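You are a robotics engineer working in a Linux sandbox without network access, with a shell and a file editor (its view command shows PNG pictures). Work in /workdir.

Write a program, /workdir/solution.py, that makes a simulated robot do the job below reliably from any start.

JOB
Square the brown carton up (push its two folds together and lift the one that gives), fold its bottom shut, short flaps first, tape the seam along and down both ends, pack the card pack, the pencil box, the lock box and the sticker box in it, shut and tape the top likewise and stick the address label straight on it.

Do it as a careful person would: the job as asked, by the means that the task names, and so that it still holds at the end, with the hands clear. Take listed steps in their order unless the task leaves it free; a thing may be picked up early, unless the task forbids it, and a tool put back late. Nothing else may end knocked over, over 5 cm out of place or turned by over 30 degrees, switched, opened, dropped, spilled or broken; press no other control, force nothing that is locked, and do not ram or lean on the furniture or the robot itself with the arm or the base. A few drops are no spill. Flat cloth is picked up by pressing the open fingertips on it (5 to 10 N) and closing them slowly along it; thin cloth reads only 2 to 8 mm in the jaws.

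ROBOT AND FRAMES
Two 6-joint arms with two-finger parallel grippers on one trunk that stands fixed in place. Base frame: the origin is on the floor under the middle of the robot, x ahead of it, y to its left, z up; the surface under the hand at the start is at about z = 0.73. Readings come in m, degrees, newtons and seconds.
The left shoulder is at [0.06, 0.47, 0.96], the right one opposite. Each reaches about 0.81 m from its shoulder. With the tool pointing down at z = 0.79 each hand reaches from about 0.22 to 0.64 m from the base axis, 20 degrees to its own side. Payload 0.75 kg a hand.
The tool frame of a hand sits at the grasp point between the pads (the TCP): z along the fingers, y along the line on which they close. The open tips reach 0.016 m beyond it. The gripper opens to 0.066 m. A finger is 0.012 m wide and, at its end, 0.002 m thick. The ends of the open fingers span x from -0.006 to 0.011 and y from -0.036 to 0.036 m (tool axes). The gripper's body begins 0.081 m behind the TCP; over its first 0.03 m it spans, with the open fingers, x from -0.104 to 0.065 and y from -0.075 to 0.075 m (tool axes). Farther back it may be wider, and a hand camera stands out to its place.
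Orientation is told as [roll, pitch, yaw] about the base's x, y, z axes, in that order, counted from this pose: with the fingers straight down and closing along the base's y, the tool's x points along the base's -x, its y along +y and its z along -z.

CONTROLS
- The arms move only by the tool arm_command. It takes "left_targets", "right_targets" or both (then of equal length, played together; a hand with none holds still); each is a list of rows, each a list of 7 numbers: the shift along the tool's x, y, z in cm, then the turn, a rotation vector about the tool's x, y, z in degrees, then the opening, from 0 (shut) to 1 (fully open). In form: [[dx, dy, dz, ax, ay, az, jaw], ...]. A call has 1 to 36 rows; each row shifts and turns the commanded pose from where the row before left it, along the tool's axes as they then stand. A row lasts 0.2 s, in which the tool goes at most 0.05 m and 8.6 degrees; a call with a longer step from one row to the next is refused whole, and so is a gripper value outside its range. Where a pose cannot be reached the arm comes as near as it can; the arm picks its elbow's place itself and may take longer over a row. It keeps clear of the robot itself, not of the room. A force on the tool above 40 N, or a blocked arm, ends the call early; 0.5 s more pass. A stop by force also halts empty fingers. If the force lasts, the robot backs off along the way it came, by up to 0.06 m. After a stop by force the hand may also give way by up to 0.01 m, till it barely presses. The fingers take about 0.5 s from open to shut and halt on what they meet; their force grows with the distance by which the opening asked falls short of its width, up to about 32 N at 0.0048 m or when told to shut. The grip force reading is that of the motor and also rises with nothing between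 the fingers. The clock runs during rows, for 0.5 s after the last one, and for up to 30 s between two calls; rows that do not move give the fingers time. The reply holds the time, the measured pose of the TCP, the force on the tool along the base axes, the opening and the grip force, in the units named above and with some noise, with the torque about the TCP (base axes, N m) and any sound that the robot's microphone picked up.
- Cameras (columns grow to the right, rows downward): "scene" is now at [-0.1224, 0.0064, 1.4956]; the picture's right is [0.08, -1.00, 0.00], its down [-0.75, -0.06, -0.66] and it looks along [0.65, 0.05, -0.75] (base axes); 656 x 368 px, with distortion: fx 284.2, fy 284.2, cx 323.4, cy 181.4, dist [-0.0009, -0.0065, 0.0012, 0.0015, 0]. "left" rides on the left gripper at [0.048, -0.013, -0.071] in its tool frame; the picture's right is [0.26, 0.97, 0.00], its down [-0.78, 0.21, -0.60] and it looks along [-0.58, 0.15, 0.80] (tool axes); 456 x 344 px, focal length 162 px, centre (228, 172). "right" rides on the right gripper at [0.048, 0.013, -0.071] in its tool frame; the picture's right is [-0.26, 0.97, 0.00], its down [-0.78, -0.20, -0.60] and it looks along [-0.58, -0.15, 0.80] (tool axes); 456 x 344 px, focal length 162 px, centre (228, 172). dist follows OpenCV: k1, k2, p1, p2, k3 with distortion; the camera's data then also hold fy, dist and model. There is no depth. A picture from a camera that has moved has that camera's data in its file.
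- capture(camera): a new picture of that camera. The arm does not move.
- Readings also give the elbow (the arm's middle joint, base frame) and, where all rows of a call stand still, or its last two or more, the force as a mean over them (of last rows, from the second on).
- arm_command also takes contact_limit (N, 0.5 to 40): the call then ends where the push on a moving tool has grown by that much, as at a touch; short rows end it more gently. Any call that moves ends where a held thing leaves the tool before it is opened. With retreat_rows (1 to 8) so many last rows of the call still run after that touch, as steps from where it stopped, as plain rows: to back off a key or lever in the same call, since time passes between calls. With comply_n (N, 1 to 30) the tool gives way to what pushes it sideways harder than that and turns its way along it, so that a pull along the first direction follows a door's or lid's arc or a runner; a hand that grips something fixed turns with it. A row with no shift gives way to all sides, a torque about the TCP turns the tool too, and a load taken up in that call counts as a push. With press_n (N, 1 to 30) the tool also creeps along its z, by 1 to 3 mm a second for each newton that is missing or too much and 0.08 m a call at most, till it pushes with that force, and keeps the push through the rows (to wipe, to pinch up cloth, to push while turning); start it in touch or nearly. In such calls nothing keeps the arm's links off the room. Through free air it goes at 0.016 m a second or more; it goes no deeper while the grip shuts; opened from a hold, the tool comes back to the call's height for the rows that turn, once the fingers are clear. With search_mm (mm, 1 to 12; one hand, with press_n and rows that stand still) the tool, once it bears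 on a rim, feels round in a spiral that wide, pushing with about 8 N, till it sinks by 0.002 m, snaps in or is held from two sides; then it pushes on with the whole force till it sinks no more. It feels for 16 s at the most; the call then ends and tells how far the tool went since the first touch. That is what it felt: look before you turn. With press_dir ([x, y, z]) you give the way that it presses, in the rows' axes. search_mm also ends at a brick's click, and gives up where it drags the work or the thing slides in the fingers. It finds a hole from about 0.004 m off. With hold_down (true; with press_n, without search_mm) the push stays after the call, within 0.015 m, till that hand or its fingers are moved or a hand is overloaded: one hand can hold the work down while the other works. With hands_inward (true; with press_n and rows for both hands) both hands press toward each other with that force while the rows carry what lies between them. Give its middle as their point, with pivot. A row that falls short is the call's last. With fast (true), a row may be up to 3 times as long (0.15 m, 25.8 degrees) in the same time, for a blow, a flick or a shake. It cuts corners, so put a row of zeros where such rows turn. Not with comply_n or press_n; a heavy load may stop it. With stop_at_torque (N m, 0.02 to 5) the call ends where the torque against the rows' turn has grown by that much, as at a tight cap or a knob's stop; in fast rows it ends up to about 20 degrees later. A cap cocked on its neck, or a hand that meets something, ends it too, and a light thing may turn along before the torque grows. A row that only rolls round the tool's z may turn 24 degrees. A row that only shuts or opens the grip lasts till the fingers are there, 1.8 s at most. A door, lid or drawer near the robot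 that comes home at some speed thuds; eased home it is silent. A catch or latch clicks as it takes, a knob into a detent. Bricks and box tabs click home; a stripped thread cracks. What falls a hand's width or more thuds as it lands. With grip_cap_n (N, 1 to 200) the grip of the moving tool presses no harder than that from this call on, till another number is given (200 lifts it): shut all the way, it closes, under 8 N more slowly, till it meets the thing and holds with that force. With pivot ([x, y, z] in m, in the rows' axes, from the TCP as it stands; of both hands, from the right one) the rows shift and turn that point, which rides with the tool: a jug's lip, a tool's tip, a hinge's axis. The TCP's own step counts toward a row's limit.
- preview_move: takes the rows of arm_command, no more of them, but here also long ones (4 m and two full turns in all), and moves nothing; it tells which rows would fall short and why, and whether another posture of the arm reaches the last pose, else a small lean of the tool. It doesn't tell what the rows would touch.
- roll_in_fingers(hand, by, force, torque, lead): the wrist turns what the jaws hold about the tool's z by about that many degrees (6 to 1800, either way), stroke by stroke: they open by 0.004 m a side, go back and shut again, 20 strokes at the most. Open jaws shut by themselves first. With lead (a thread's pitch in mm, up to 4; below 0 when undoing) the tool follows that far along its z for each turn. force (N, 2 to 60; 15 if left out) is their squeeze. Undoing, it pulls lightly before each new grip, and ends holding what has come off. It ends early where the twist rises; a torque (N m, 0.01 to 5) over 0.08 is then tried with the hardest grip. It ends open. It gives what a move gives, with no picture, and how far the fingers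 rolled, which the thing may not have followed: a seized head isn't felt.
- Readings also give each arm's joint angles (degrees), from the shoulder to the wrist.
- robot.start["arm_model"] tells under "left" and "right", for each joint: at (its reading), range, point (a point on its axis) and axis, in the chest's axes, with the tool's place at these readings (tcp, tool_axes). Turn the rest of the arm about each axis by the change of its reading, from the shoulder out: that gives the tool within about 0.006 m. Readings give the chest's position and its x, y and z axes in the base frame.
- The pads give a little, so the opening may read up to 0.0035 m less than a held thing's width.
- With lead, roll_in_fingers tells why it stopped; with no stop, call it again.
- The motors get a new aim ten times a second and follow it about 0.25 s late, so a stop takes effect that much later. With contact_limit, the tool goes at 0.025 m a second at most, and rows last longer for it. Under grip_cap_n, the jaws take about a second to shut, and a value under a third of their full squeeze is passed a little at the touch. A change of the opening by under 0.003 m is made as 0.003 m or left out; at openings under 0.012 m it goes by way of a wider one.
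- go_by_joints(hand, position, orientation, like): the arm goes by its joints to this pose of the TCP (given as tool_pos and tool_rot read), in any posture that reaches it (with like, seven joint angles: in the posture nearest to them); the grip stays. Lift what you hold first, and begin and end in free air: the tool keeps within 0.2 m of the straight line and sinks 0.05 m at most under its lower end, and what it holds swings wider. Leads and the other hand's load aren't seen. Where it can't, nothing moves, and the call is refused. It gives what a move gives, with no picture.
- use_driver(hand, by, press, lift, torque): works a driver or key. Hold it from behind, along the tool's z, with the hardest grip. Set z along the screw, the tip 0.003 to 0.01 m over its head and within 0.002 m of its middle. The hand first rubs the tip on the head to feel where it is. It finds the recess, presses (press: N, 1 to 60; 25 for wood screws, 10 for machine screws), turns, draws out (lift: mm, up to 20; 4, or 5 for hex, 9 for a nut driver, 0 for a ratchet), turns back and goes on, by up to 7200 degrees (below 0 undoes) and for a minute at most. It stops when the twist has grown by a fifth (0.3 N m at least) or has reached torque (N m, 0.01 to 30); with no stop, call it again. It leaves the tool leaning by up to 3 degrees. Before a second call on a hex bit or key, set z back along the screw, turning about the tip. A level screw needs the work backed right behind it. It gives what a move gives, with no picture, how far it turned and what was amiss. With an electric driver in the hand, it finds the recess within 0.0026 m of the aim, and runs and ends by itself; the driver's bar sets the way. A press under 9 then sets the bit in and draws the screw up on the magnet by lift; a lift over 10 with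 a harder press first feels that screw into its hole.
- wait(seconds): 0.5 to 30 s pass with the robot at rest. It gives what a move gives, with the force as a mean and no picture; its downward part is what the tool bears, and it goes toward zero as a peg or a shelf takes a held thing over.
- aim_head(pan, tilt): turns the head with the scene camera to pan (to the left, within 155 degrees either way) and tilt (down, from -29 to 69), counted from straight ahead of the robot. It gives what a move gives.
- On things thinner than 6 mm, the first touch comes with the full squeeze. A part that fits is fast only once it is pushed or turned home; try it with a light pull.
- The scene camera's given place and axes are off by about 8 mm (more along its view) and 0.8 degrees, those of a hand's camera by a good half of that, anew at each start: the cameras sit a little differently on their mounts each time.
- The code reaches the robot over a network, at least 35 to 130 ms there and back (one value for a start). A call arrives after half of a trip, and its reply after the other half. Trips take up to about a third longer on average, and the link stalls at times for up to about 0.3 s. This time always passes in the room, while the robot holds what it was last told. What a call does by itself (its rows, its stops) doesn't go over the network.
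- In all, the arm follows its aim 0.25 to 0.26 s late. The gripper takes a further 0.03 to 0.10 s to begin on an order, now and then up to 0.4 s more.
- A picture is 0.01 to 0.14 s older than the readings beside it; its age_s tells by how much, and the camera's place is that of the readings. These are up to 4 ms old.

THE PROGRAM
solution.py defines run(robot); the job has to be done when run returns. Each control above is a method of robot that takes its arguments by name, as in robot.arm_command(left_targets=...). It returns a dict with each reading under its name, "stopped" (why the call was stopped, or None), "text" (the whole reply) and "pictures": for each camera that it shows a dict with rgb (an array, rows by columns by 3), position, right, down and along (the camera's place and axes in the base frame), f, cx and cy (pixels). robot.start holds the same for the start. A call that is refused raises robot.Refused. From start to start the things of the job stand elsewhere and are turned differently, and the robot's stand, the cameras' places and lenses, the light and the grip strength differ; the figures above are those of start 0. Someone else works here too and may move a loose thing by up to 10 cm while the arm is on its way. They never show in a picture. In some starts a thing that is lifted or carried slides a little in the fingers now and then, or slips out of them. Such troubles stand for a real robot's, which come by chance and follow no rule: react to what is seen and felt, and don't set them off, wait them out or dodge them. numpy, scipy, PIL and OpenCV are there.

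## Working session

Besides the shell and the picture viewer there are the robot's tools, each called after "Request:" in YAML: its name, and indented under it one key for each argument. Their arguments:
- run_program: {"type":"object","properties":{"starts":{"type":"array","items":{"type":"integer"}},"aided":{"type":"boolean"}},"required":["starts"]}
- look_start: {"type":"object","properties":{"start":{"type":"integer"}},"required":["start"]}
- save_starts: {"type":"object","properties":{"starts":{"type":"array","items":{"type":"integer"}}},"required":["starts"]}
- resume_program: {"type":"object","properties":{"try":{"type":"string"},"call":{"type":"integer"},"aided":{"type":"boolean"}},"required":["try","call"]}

Start 0 reads:
t: 0.0
left_tool_pos: [0.3845, 0.2726, 1.0663]
left_tool_rot: [0.6, 1.1, -0.1]
left_ft_force: [-0.3, 0.2, -0.3]
left_moment: [-0.01, -0.01, 0.02]
left_finger_gap: 0.0659
left_grip_force: 0.0
left_joint angles: [31.3, 4.8, 0.0, 82.9, 0.0, 93.5, 31.1]
left_elbow: [0.1322, 0.4259, 1.2538]
right_tool_pos: [0.351, -0.0114, 0.9775]
right_tool_rot: [-1.1, 0.8, 0.5]
right_ft_force: [0.8, 1.2, 0.8]
right_moment: [0.0, 0.0, -0.02]
right_finger_gap: 0.0659
right_grip_force: 0.0
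right_joint angles: [57.6, 43.9, 0.0, 38.0, 0.1, 99.5, 57.0]
right_elbow: [0.195, -0.2579, 1.1349]
chest position: [-0.0, -0.0, 0.96]
chest axes: [[1.0, 0.0, 0.0], [0.0, 1.0, 0.0], [0.0, 0.0, 1.0]]
head pan, tilt: [4.4, 49.0]
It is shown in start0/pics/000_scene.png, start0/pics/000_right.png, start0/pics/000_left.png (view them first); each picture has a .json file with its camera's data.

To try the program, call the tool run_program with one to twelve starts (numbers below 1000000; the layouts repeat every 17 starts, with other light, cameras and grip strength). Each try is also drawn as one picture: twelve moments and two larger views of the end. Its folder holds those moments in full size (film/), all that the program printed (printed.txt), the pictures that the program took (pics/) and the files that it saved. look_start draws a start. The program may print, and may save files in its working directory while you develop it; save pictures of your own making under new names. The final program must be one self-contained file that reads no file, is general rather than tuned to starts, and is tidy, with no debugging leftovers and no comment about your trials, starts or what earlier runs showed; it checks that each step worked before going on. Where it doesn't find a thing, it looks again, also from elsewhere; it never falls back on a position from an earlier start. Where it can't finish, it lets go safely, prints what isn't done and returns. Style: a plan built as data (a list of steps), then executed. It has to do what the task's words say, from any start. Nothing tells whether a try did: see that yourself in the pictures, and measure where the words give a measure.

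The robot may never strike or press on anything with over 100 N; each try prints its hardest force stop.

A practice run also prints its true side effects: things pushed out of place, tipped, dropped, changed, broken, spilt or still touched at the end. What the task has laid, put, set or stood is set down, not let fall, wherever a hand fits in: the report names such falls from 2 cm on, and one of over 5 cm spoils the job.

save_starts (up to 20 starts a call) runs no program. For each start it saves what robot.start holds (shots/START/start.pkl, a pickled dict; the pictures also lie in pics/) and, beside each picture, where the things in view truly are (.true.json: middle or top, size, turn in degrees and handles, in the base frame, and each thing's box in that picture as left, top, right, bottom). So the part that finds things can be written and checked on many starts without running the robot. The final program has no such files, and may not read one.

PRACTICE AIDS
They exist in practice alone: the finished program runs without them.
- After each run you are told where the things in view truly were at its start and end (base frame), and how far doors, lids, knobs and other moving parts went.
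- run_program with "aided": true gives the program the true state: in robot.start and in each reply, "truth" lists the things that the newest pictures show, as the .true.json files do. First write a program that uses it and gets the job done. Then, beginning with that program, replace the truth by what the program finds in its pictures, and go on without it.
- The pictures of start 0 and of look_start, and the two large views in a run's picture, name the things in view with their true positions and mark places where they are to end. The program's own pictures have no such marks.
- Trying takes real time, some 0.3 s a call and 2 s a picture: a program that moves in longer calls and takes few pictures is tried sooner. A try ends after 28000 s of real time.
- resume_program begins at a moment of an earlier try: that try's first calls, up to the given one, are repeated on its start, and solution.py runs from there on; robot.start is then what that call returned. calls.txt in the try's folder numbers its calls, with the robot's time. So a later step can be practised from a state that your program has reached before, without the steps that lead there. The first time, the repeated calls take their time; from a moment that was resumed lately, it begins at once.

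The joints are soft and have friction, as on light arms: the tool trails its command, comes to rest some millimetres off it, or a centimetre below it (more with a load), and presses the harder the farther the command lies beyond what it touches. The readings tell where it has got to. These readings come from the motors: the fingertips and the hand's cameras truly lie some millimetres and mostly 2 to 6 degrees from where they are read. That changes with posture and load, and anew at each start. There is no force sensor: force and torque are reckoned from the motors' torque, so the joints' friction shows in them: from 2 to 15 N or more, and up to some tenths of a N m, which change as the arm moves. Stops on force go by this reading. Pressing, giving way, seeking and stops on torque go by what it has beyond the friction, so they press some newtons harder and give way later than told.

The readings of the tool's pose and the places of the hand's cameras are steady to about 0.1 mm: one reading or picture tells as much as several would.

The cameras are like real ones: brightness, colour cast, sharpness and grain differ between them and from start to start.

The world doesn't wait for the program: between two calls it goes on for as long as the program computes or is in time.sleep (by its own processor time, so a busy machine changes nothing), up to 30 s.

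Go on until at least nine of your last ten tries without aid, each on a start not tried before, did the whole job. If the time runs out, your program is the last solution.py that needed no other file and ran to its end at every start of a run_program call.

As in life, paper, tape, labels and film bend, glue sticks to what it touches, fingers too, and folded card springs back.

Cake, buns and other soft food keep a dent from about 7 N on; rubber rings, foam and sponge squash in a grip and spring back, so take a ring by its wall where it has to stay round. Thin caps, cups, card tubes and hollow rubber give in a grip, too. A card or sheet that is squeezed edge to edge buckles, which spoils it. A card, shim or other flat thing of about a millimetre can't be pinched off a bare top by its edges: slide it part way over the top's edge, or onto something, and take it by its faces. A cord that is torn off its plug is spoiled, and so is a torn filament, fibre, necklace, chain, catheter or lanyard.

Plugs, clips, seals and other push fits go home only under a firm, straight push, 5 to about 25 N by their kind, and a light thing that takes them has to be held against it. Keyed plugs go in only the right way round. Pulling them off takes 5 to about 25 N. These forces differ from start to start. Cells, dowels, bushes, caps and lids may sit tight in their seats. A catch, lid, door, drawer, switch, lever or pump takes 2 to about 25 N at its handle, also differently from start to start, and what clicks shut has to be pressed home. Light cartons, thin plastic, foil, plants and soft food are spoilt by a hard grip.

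```bash
cd /workdir && ls -laR . | head -50 && cat start0/pics/*.json
```

```text
.:
total 16
drwxr-xr-x  4 agent agent 4096 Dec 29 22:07 .
drwxr-xr-x 22 root  root  4096 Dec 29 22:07 ..
drwxr-xr-x  2 agent agent 4096 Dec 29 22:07 pics
drwxr-xr-x  3 agent agent 4096 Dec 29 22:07 start0

./pics:
total 8
drwxr-xr-x 2 agent agent 4096 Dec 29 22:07 .
drwxr-xr-x 4 agent agent 4096 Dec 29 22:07 ..

./start0:
total 12
drwxr-xr-x 3 agent agent 4096 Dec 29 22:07 .
drwxr-xr-x 4 agent agent 4096 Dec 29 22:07 ..
drwxr-xr-x 2 agent agent 4096 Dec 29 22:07 pics

./start0/pics:
total 872
drwxr-xr-x 2 agent agent   4096 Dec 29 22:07 .
drwxr-xr-x 3 agent agent   4096 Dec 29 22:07 ..
-rw-r--r-- 1 agent agent    198 Jan  1  1970 000_left.json
-rw-r--r-- 1 agent agent 241807 Jan  1  1970 000_left.png
-rw-r--r-- 1 agent agent    200 Jan  1  1970 000_right.json
-rw-r--r-- 1 agent agent 257826 Jan  1  1970 000_right.png
-rw-r--r-- 1 agent agent    276 Jan  1  1970 000_scene.json
-rw-r--r-- 1 agent agent 367246 Jan  1  1970 000_scene.png
{"position": [0.3388, 0.2597, 1.1374], "right": [-0.2536, 0.9672, 0.0145], "down": [0.7869, 0.1976, 0.5845], "along": [0.5625, 0.1596, -0.8112], "f": 161.8, "cx": 228.0, "cy": 172.0, "age_s": 0.087}{"position": [0.3041, 0.0031, 1.0485], "right": [0.2474, 0.9686, -0.0234], "down": [0.7852, -0.1863, 0.5905], "along": [0.5676, -0.1644, -0.8068], "f": 161.8, "cx": 228.0, "cy": 172.0, "age_s": 0.073}{"position": [-0.1224, 0.0064, 1.4956], "right": [0.0762, -0.9971, 0.0], "down": [-0.7524, -0.0575, -0.6561], "along": [0.6542, 0.05, -0.7546], "f": 284.2, "cx": 323.4, "cy": 181.4, "fy": 284.2, "dist": [-0.0009, -0.0065, 0.0012, 0.0015, 0], "model": "radial", "age_s": 0.088}
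```

View /workdir/start0/pics/000_scene.png

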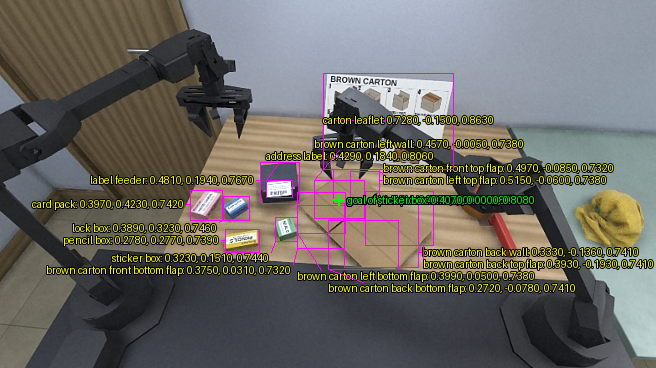

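View /workdir/start0/pics/000_right.png

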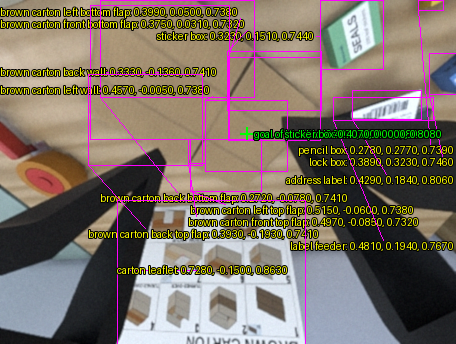

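View /workdir/start0/pics/000_left.png

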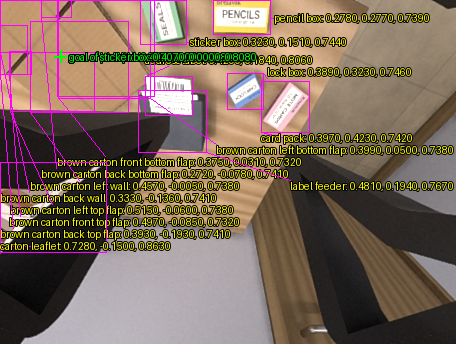

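Request:
save_starts:
  starts: [0,1,2,3,4,5,6,7,8,9,10,11,12,13,14,15,16]

```text
shots/0: start.pkl, pics/000_scene.true.json, pics/000_right.true.json, pics/000_left.true.json
shots/1: start.pkl, pics/000_scene.true.json, pics/000_right.true.json, pics/000_left.true.json
shots/2: start.pkl, pics/000_scene.true.json, pics/000_right.true.json, pics/000_left.true.json
shots/3: start.pkl, pics/000_scene.true.json, pics/000_right.true.json, pics/000_left.true.json
shots/4: start.pkl, pics/000_scene.true.json, pics/000_right.true.json, pics/000_left.true.json
shots/5: start.pkl, pics/000_scene.true.json, pics/000_right.true.json, pics/000_left.true.json
shots/6: start.pkl, pics/000_scene.true.json, pics/000_right.true.json, pics/000_left.true.json
shots/7: start.pkl, pics/000_scene.true.json, pics/000_right.true.json, pics/000_left.true.json
shots/8: start.pkl, pics/000_scene.true.json, pics/000_right.true.json, pics/000_left.true.json
shots/9: start.pkl, pics/000_scene.true.json, pics/000_right.true.json, pics/000_left.true.json
shots/10: start.pkl, pics/000_scene.true.json, pics/000_right.true.json, pics/000_left.true.json
shots/11: start.pkl, pics/000_scene.true.json, pics/000_right.true.json, pics/000_left.true.json
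shots/12: start.pkl, pics/000_scene.true.json, pics/000_right.true.json, pics/000_left.true.json
shots/13: start.pkl, pics/000_scene.true.json, pics/000_right.true.json, pics/000_left.true.json
shots/14: start.pkl, pics/000_scene.true.json, pics/000_right.true.json, pics/000_left.true.json
shots/15: start.pkl, pics/000_scene.true.json, pics/000_right.true.json, pics/000_left.true.json
shots/16: start.pkl, pics/000_scene.true.json, pics/000_right.true.json, pics/000_left.true.json
```

```bash
cd /workdir && nproc && free -g && python3 -c "import numpy, scipy, cv2, PIL, sys; print(sys.version, numpy.__version__, scipy.__version__, cv2.__version__, PIL.__version__)"; pip list 2>/dev/null | head -50
```

```text
2
               total        used        free      shared  buff/cache   available
Mem:               3           0           3           0           0           3
Swap:              0           0           0
3.13.15 (main, Aug  5 2026, 12:25:43) [GCC 15.3.0] 2.3.5 1.16.1 4.12.0 12.3.0
```

```bash
cd /workdir && ls shots/0 shots/0/pics && python3 -c "
import json
for c in ['scene','right','left']:
    d=json.load(open(f'shots/0/pics/000_{c}.true.json'))
    print(c)
    if isinstance(d,list):
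        for x in d: print('  ',x)
    else: print(json.dumps(d)[:6000])
"
python3 -c "
import pickle
d=pickle.load(open('shots/0/start.pkl','rb'))
for k,v in d.items():
    if k=='pictures':
        for c,p in v.items(): print(c,{a:(b if a!='rgb' else b.shape) for a,b in p.items()})
    else: print(k,':',v)
"
```

```text
shots/0:
pics
start.pkl

shots/0/pics:
000_left.json
000_left.png
000_left.true.json
000_right.json
000_right.png
000_right.true.json
000_scene.json
000_scene.png
000_scene.true.json
scene
{"time_s": 0.0, "things": [{"name": "card pack", "centre": [0.397, 0.423, 0.742], "size": [0.092, 0.056, 0.024], "yaw": -14.0, "tilt": 0, "foot_top_z": [0.73, 0.754], "box": [190, 190, 222, 220]}, {"name": "brown carton inside", "top": [0.407, 0.0, 0.808], "size": [0.198, 0.138], "yaw": -134.0}, {"name": "pencil box", "centre": [0.278, 0.277, 0.739], "size": [0.096, 0.046, 0.018], "yaw": 106.0, "tilt": 0, "foot_top_z": [0.73, 0.748], "box": [225, 229, 259, 252]}, {"name": "lock box", "centre": [0.389, 0.323, 0.746], "size": [0.062, 0.042, 0.032], "yaw": -43.0, "tilt": 0, "foot_top_z": [0.73, 0.762], "box": [223, 196, 249, 220]}, {"name": "sticker box", "centre": [0.323, 0.151, 0.744], "size": [0.054, 0.054, 0.028], "yaw": -155.0, "tilt": 0, "foot_top_z": [0.73, 0.758], "box": [275, 217, 297, 241]}, {"name": "address label", "centre": [0.429, 0.184, 0.806], "size": [0.076, 0.06, 0.0], "yaw": -79.0, "tilt": 0, "foot_top_z": [0.805, 0.806], "box": [266, 180, 292, 197]}, {"name": "brown carton front bottom flap", "centre": [0.375, 0.031, 0.732], "handles": [[0.377, 0.076, 0.732]], "moves": "turns", "axis": [0.69, 0.72, 0.0], "pivot": [0.403, 0.004, 0.732], "now": 0.0, "shut_open": [90.0, 0.0], "box": [297, 205, 344, 248]}, {"name": "brown carton left bottom flap", "centre":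 [0.399, 0.05, 0.738], "handles": [[0.361, 0.053, 0.739]], "moves": "turns", "axis": [-0.69, -0.72, 0.03], "pivot": [0.427, 0.024, 0.738], "now": 0.0, "shut_open": [90.0, 0.0], "box": [297, 192, 345, 233]}, {"name": "brown carton back bottom flap", "centre": [0.272, -0.078, 0.741], "handles": [[0.227, -0.082, 0.741]], "moves": "turns", "axis": [-0.69, -0.72, 0.0], "pivot": [0.3, -0.104, 0.741], "now": 0.0, "shut_open": [90.0, 0.0], "box": [328, 220, 398, 269]}, {"name": "brown carton left wall", "centre": [0.457, -0.005, 0.738], "moves": "turns", "axis": [-0.72, 0.69, 0.0], "pivot": [0.405, -0.06, 0.739], "now": 2.0, "shut_open": [90.0, 0.0], "box": [314, 180, 364, 218]}, {"name": "brown carton back wall", "centre": [0.333, -0.136, 0.741], "moves": "turns", "axis": [-0.72, 0.69, 0.0], "pivot": [0.26, -0.212, 0.739], "now": 178.0, "shut_open": [90.0, 0.0], "box": [344, 203, 418, 267]}, {"name": "brown carton left top flap", "centre": [0.515, -0.06, 0.738], "handles": [[0.536, -0.081, 0.738]], "moves": "turns", "axis": [0.69, 0.72, -0.03], "pivot": [0.487, -0.034, 0.738], "now": 0.0, "shut_open": [90.0, 0.0], "box": [333, 169, 379, 203]}, {"name": "brown carton front top flap", "centre": [0.497, -0.085, 0.732], "handles": [[0.518, -0.105, 0.732]], "moves": "turns", "axis": [-0.69, -0.72, 0.0], "pivot": [0.469, -0.058, 0.732], "now": 0.0, "shut_open": [90.0, 0.0], "box": [350, 171, 379, 203]}, {"name": "brown carton back top flap", "centre": [0.393, -0.193, 0.741], "handles": [[0.415, -0.214, 0.741]], "moves": "turns", "axis": [0.69, 0.72, 0.0], "pivot": [0.366, -0.167, 0.741], "now": 0.0, "shut_open": [90.0, 0.0], "box": [365, 191, 433, 245]}, {"name": "label feeder", "centre": [0.481, 0.194, 0.767], "size": [0.12, 0.118, 0.075], "yaw": -79.0, "tilt": 0, "foot_top_z": [0.73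, 0.805], "box": [260, 162, 299, 203]}, {"name": "carton leaflet", "centre": [0.728, -0.15, 0.863], "size": [0.42, 0.193, 0.265], "yaw": -93.0, "tilt": 0, "foot_top_z": [0.73, 0.995], "box": [323, 73, 453, 169]}]}
right
{"time_s": 0.0, "things": [{"name": "card pack", "centre": [0.397, 0.423, 0.742], "size": [0.092, 0.056, 0.024], "yaw": -14.0, "tilt": 0, "foot_top_z": [0.73, 0.754]}, {"name": "brown carton inside", "top": [0.407, 0.0, 0.808], "size": [0.198, 0.138], "yaw": -134.0}, {"name": "pencil box", "centre": [0.278, 0.277, 0.739], "size": [0.096, 0.046, 0.018], "yaw": 106.0, "tilt": 0, "foot_top_z": [0.73, 0.748], "box": [418, 0, 443, 10]}, {"name": "lock box", "centre": [0.389, 0.323, 0.746], "size": [0.062, 0.042, 0.032], "yaw": -43.0, "tilt": 0, "foot_top_z": [0.73, 0.762], "box": [429, 53, 456, 94]}, {"name": "sticker box", "centre": [0.323, 0.151, 0.744], "size": [0.054, 0.054, 0.028], "yaw": -155.0, "tilt": 0, "foot_top_z": [0.73, 0.758], "box": [320, 0, 383, 69]}, {"name": "address label", "centre": [0.429, 0.184, 0.806], "size": [0.076, 0.06, 0.0], "yaw": -79.0, "tilt": 0, "foot_top_z": [0.805, 0.806], "box": [352, 90, 421, 119]}, {"name": "brown carton front bottom flap", "centre": [0.375, 0.031, 0.732], "handles": [[0.377, 0.076, 0.732]], "moves": "turns", "axis": [0.69, 0.72, 0.0], "pivot": [0.403, 0.004, 0.732], "now": 0.0, "shut_open": [90.0, 0.0], "box": [227, 51, 321, 110]}, {"name": "brown carton left bottom flap", "centre": [0.399, 0.05, 0.738], "handles": [[0.361, 0.053, 0.739]], "moves": "turns", "axis": [-0.69, -0.72, 0.03], "pivot": [0.427, 0.024, 0.738], "now": 0.0, "shut_open": [90.0, 0.0], "box": [228, 57, 320, 140]}, {"name": "brown carton back bottom flap", "centre": [0.272, -0.078, 0.741], "handles": [[0.227, -0.082, 0.741]], "moves": "turns",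 "axis": [-0.69, -0.72, 0.0], "pivot": [0.3, -0.104, 0.741], "now": 0.0, "shut_open": [90.0, 0.0], "box": [100, 0, 254, 97]}, {"name": "brown carton left wall", "centre": [0.457, -0.005, 0.738], "moves": "turns", "axis": [-0.72, 0.69, 0.0], "pivot": [0.405, -0.06, 0.739], "now": 2.0, "shut_open": [90.0, 0.0], "box": [205, 100, 287, 171]}, {"name": "brown carton back wall", "centre": [0.333, -0.136, 0.741], "moves": "turns", "axis": [-0.72, 0.69, 0.0], "pivot": [0.26, -0.212, 0.739], "now": 178.0, "shut_open": [90.0, 0.0], "box": [90, 5, 229, 139]}, {"name": "brown carton left top flap", "centre": [0.515, -0.06, 0.738], "handles": [[0.536, -0.081, 0.738]], "moves": "turns", "axis": [0.69, 0.72, -0.03], "pivot": [0.487, -0.034, 0.738], "now": 0.0, "shut_open": [90.0, 0.0], "box": [190, 139, 261, 191]}, {"name": "brown carton front top flap", "centre": [0.497, -0.085, 0.732], "handles": [[0.518, -0.105, 0.732]], "moves": "turns", "axis": [-0.69, -0.72, 0.0], "pivot": [0.469, -0.058, 0.732], "now": 0.0, "shut_open": [90.0, 0.0], "box": [188, 139, 205, 163]}, {"name": "brown carton back top flap", "centre": [0.393, -0.193, 0.741], "handles": [[0.415, -0.214, 0.741]], "moves": "turns", "axis": [0.69, 0.72, 0.0], "pivot": [0.366, -0.167, 0.741], "now": 0.0, "shut_open": [90.0, 0.0], "box": [88, 74, 202, 165]}, {"name": "label feeder", "centre": [0.481, 0.194, 0.767], "size": [0.12, 0.118, 0.075], "yaw": -79.0, "tilt": 0, "foot_top_z": [0.73, 0.805], "box": [333, 97, 433, 120]}, {"name": "carton leaflet", "centre": [0.728, -0.15, 0.863], "size": [0.42, 0.193, 0.265], "yaw": -93.0, "tilt": 0, "foot_top_z": [0.73, 0.995], "box": [117, 200, 305, 344]}]}
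left
{"time_s": 0.0, "things": [{"name": "card pack", "centre": [0.397, 0.423, 0.742], "size": [0.092, 0.056, 0.024], "yaw": -14.0, "tilt": 0, "foot_top_z": [0.73, 0.754], "box": [261, 81, 309, 132]}, {"name": "brown carton inside", "top": [0.407, 0.0, 0.808], "size": [0.198, 0.138], "yaw": -134.0}, {"name": "pencil box", "centre": [0.278, 0.277, 0.739], "size": [0.096, 0.046, 0.018], "yaw": 106.0, "tilt": 0, "foot_top_z": [0.73, 0.748], "box": [213, 0, 270, 34]}, {"name": "lock box", "centre": [0.389, 0.323, 0.746], "size": [0.062, 0.042, 0.032], "yaw": -43.0, "tilt": 0, "foot_top_z": [0.73, 0.762], "box": [227, 73, 263, 109]}, {"name": "sticker box", "centre": [0.323, 0.151, 0.744], "size": [0.054, 0.054, 0.028], "yaw": -155.0, "tilt": 0, "foot_top_z": [0.73, 0.758], "box": [140, 0, 186, 44]}, {"name": "address label", "centre": [0.429, 0.184, 0.806], "size": [0.076, 0.06, 0.0], "yaw": -79.0, "tilt": 0, "foot_top_z": [0.805, 0.806], "box": [145, 76, 192, 115]}, {"name": "brown carton front bottom flap", "centre": [0.375, 0.031, 0.732], "handles": [[0.377, 0.076, 0.732]], "moves": "turns", "axis": [0.69, 0.72, 0.0], "pivot": [0.403, 0.004, 0.732], "now": 0.0, "shut_open": [90.0, 0.0], "box": [57, 0, 154, 96]}, {"name": "brown carton left bottom flap", "centre": [0.399, 0.05, 0.738], "handles": [[0.361, 0.053, 0.739]], "moves": "turns", "axis": [-0.69, -0.72, 0.03], "pivot": [0.427, 0.024, 0.738], "now": 0.0, "shut_open": [90.0, 0.0], "box": [58, 0, 150, 98]}, {"name": "brown carton back bottom flap", "centre": [0.272, -0.078, 0.741], "handles": [[0.227, -0.082, 0.741]], "moves": "turns", "axis": [-0.69, -0.72, 0.0], "pivot": [0.3, -0.104, 0.741], "now": 0.0, "shut_open": [90.0, 0.0], "box": [41, 0, 71, 17]}, {"name": "brown carton left wall", "centre": [0.457, -0.005, 0.738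], "moves": "turns", "axis": [-0.72, 0.69, 0.0], "pivot": [0.405, -0.06, 0.739], "now": 2.0, "shut_open": [90.0, 0.0], "box": [30, 21, 128, 112]}, {"name": "brown carton back wall", "centre": [0.333, -0.136, 0.741], "moves": "turns", "axis": [-0.72, 0.69, 0.0], "pivot": [0.26, -0.212, 0.739], "now": 178.0, "shut_open": [90.0, 0.0], "box": [0, 0, 58, 52]}, {"name": "brown carton left top flap", "centre": [0.515, -0.06, 0.738], "handles": [[0.536, -0.081, 0.738]], "moves": "turns", "axis": [0.69, 0.72, -0.03], "pivot": [0.487, -0.034, 0.738], "now": 0.0, "shut_open": [90.0, 0.0], "box": [10, 52, 94, 111]}, {"name": "brown carton front top flap", "centre": [0.497, -0.085, 0.732], "handles": [[0.518, -0.105, 0.732]], "moves": "turns", "axis": [-0.69, -0.72, 0.0], "pivot": [0.469, -0.058, 0.732], "now": 0.0, "shut_open": [90.0, 0.0], "box": [9, 51, 31, 74]}, {"name": "brown carton back top flap", "centre": [0.393, -0.193, 0.741], "handles": [[0.415, -0.214, 0.741]], "moves": "turns", "axis": [0.69, 0.72, 0.0], "pivot": [0.366, -0.167, 0.741], "now": 0.0, "shut_open": [90.0, 0.0], "box": [0, 25, 27, 74]}, {"name": "label feeder", "centre": [0.481, 0.194, 0.767], "size": [0.12, 0.118, 0.075], "yaw": -79.0, "tilt": 0, "foot_top_z": [0.73, 0.805], "box": [138, 90, 206, 152]}, {"name": "carton leaflet", "centre": [0.728, -0.15, 0.863], "size": [0.42, 0.193, 0.265], "yaw": -93.0, "tilt": 0, "foot_top_z": [0.73, 0.995], "box": [0, 162, 106, 252]}]}
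stopped : None
text : t: 0.0
left_tool_pos: [0.3845, 0.2726, 1.0663]
left_tool_rot: [0.6, 1.1, -0.1]
left_ft_force: [-0.3, 0.2, -0.3]
left_moment: [-0.01, -0.01, 0.02]
left_finger_gap: 0.0659
left_grip_force: 0.0
left_joint angles: [31.3, 4.8, 0.0, 82.9, 0.0, 93.5, 31.1]
left_elbow: [0.1322, 0.4259, 1.2538]
right_tool_pos: [0.351, -0.0114, 0.9775]
right_tool_rot: [-1.1, 0.8, 0.5]
right_ft_force: [0.8, 1.2, 0.8]
right_moment: [0.0, 0.0, -0.02]
right_finger_gap: 0.0659
right_grip_force: 0.0
right_joint angles: [57.6, 43.9, 0.0, 38.0, 0.1, 99.5, 57.0]
right_elbow: [0.195, -0.2579, 1.1349]
chest position: [-0.0, -0.0, 0.96]
chest axes: [[1.0, 0.0, 0.0], [0.0, 1.0, 0.0], [0.0, 0.0, 1.0]]
head pan, tilt: [4.4, 49.0]
t : 0.0
left_tool_pos : [0.3845, 0.2726, 1.0663]
left_tool_rot : [0.6, 1.1, -0.1]
left_ft_force : [-0.3, 0.2, -0.3]
left_moment : [-0.01, -0.01, 0.02]
left_finger_gap : 0.0659
left_grip_force : 0.0
left_joint angles : [31.3, 4.8, 0.0, 82.9, 0.0, 93.5, 31.1]
left_elbow : [0.1322, 0.4259, 1.2538]
right_tool_pos : [0.351, -0.0114, 0.9775]
right_tool_rot : [-1.1, 0.8, 0.5]
right_ft_force : [0.8, 1.2, 0.8]
right_moment : [0.0, 0.0, -0.02]
right_finger_gap : 0.0659
right_grip_force : 0.0
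right_joint angles : [57.6, 43.9, 0.0, 38.0, 0.1, 99.5, 57.0]
right_elbow : [0.195, -0.2579, 1.1349]
chest position : [-0.0, -0.0, 0.96]
chest axes : [[1.0, 0.0, 0.0], [0.0, 1.0, 0.0], [0.0, 0.0, 1.0]]
head pan, tilt : [4.4, 49.0]
scene {'position': array([-0.1224,  0.0064,  1.4956]), 'right': array([ 0.0762, -0.9971,  0.    ]), 'down': array([-0.7524, -0.0575, -0.6561]), 'along': array([ 0.6542,  0.05  , -0.7546]), 'f': 284.2, 'cx': 323.4, 'cy': 181.4, 'fy': 284.2, 'dist': array([-0.0009, -0.0065,  0.0012,  0.0015,  0.    ]), 'model': 'radial', 'age_s': 0.088, 'rgb': (368, 656, 3)}
right {'position': array([0.3041, 0.0031, 1.0485]), 'right': array([ 0.2474,  0.9686, -0.0234]), 'down': array([ 0.7852, -0.1863,  0.5905]), 'along': array([ 0.5676, -0.1644, -0.8068]), 'f': 161.8, 'cx': 228.0, 'cy': 172.0, 'age_s': 0.073, 'rgb': (344, 456, 3)}
left {'position': array([0.3388, 0.2597, 1.1374]), 'right': array([-0.2536,  0.9672,  0.0145]), 'down': array([0.7869, 0.1976, 0.5845]), 'along': array([ 0.5625,  0.1596, -0.8112]), 'f': 161.8, 'cx': 228.0, 'cy': 172.0, 'age_s': 0.087, 'rgb': (344, 456, 3)}
arm_model : {'left': {'at': [31.29, 4.8, 0.0, 82.93, 0.03, 93.54, 31.15], 'range': [[-175.0, 175.0], [-104.0, 70.0], [0.0, 0.0], [2.0, 178.0], [-175.0, 175.0], [-105.0, 126.0], [-175.0, 175.0]], 'point': [[0.06, 0.47, -0.048], [0.06, 0.47, 0.0], [0.06, 0.47, 0.0], [0.1322, 0.4261, 0.294], [0.303, 0.3224, 0.3019], [0.3883, 0.2705, 0.3059], [0.3863, 0.2716, 0.2011]], 'axis': [[0.0, 0.0, -1.0], [0.5193, 0.8546, 0.0], [0.0, 0.0, 0.0], [0.5193, 0.8546, 0.0], [-0.8539, 0.5189, -0.0397], [0.5193, 0.8546, -0.0005], [0.0192, -0.0111, 0.9998]], 'slides': [False, False, False, False, False, False, False], 'tcp': [0.3846, 0.2727, 0.1062], 'tool_axes': [[-0.9998, 0.0016, 0.0184], [0.0018, 0.9999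, 0.0111], [-0.0184, 0.0111, -0.9998]]}, 'right': {'at': [57.59, 43.93, 0.0, 37.96, 0.09, 99.51, 57.04], 'range': [[-175.0, 175.0], [-104.0, 70.0], [0.0, 0.0], [2.0, 178.0], [-175.0, 175.0], [-105.0, 126.0], [-175.0, 175.0]], 'point': [[0.06, -0.47, -0.0481], [0.06, -0.47, 0.0], [0.06, -0.47, 0.0], [0.1946, -0.2581, 0.1747], [0.3007, -0.0909, 0.2029], [0.3538, -0.0074, 0.217], [0.3523, -0.0094, 0.1123]], 'axis': [[0.0, 0.0, 1.0], [-0.8442, 0.536, 0.0], [0.0, 0.0, 0.0], [-0.8442, 0.536, 0.0], [0.5307, 0.8358, 0.141], [-0.8443, 0.5359, 0.0015], [-0.0144, -0.0199, -0.9997]], 'slides': [False, False, False, False, False, False, False], 'tcp': [0.351, -0.0113, 0.0174], 'tool_axes': [[-0.9999, -0.0089, 0.0138], [-0.0092, 0.9998, -0.0197], [-0.0136, -0.0199, -0.9997]]}}
```

```bash
mkdir -p /workdir/v && cd /workdir && cat > tools_m.py <<'EOF'
import sys, pickle, json, numpy as np
from PIL import Image, ImageDraw
def montage(ims, cols, out, scale=1, labels=None):
    ims=[Image.open(i).convert('RGB') if isinstance(i,str) else (Image.fromarray(i) if isinstance(i,np.ndarray) else i) for i in ims]
    ims=[i.resize((int(i.width*scale),int(i.height*scale)),Image.LANCZOS) for i in ims]
    w=max(i.width for i in ims); h=max(i.height for i in ims)
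    rows=(len(ims)+cols-1)//cols
    M=Image.new('RGB',(w*cols,h*rows))
    for k,i in enumerate(ims):
        if labels: ImageDraw.Draw(i).text((3,3),str(labels[k]),fill=(255,255,0))
        M.paste(i,((k%cols)*w,(k//cols)*h))
    M.save(out)
EOF
python3 -c "
from tools_m import *
ims=[pickle.load(open(f'shots/{s}/start.pkl','rb'))['pictures']['scene']['rgb'] for s in range(17)]
montage(ims[:9],3,'v/a.png',1,list(range(9)))
montage(ims[9:],3,'v/b.png',1,list(range(9,17)))
"
```

```text
(no output)
```

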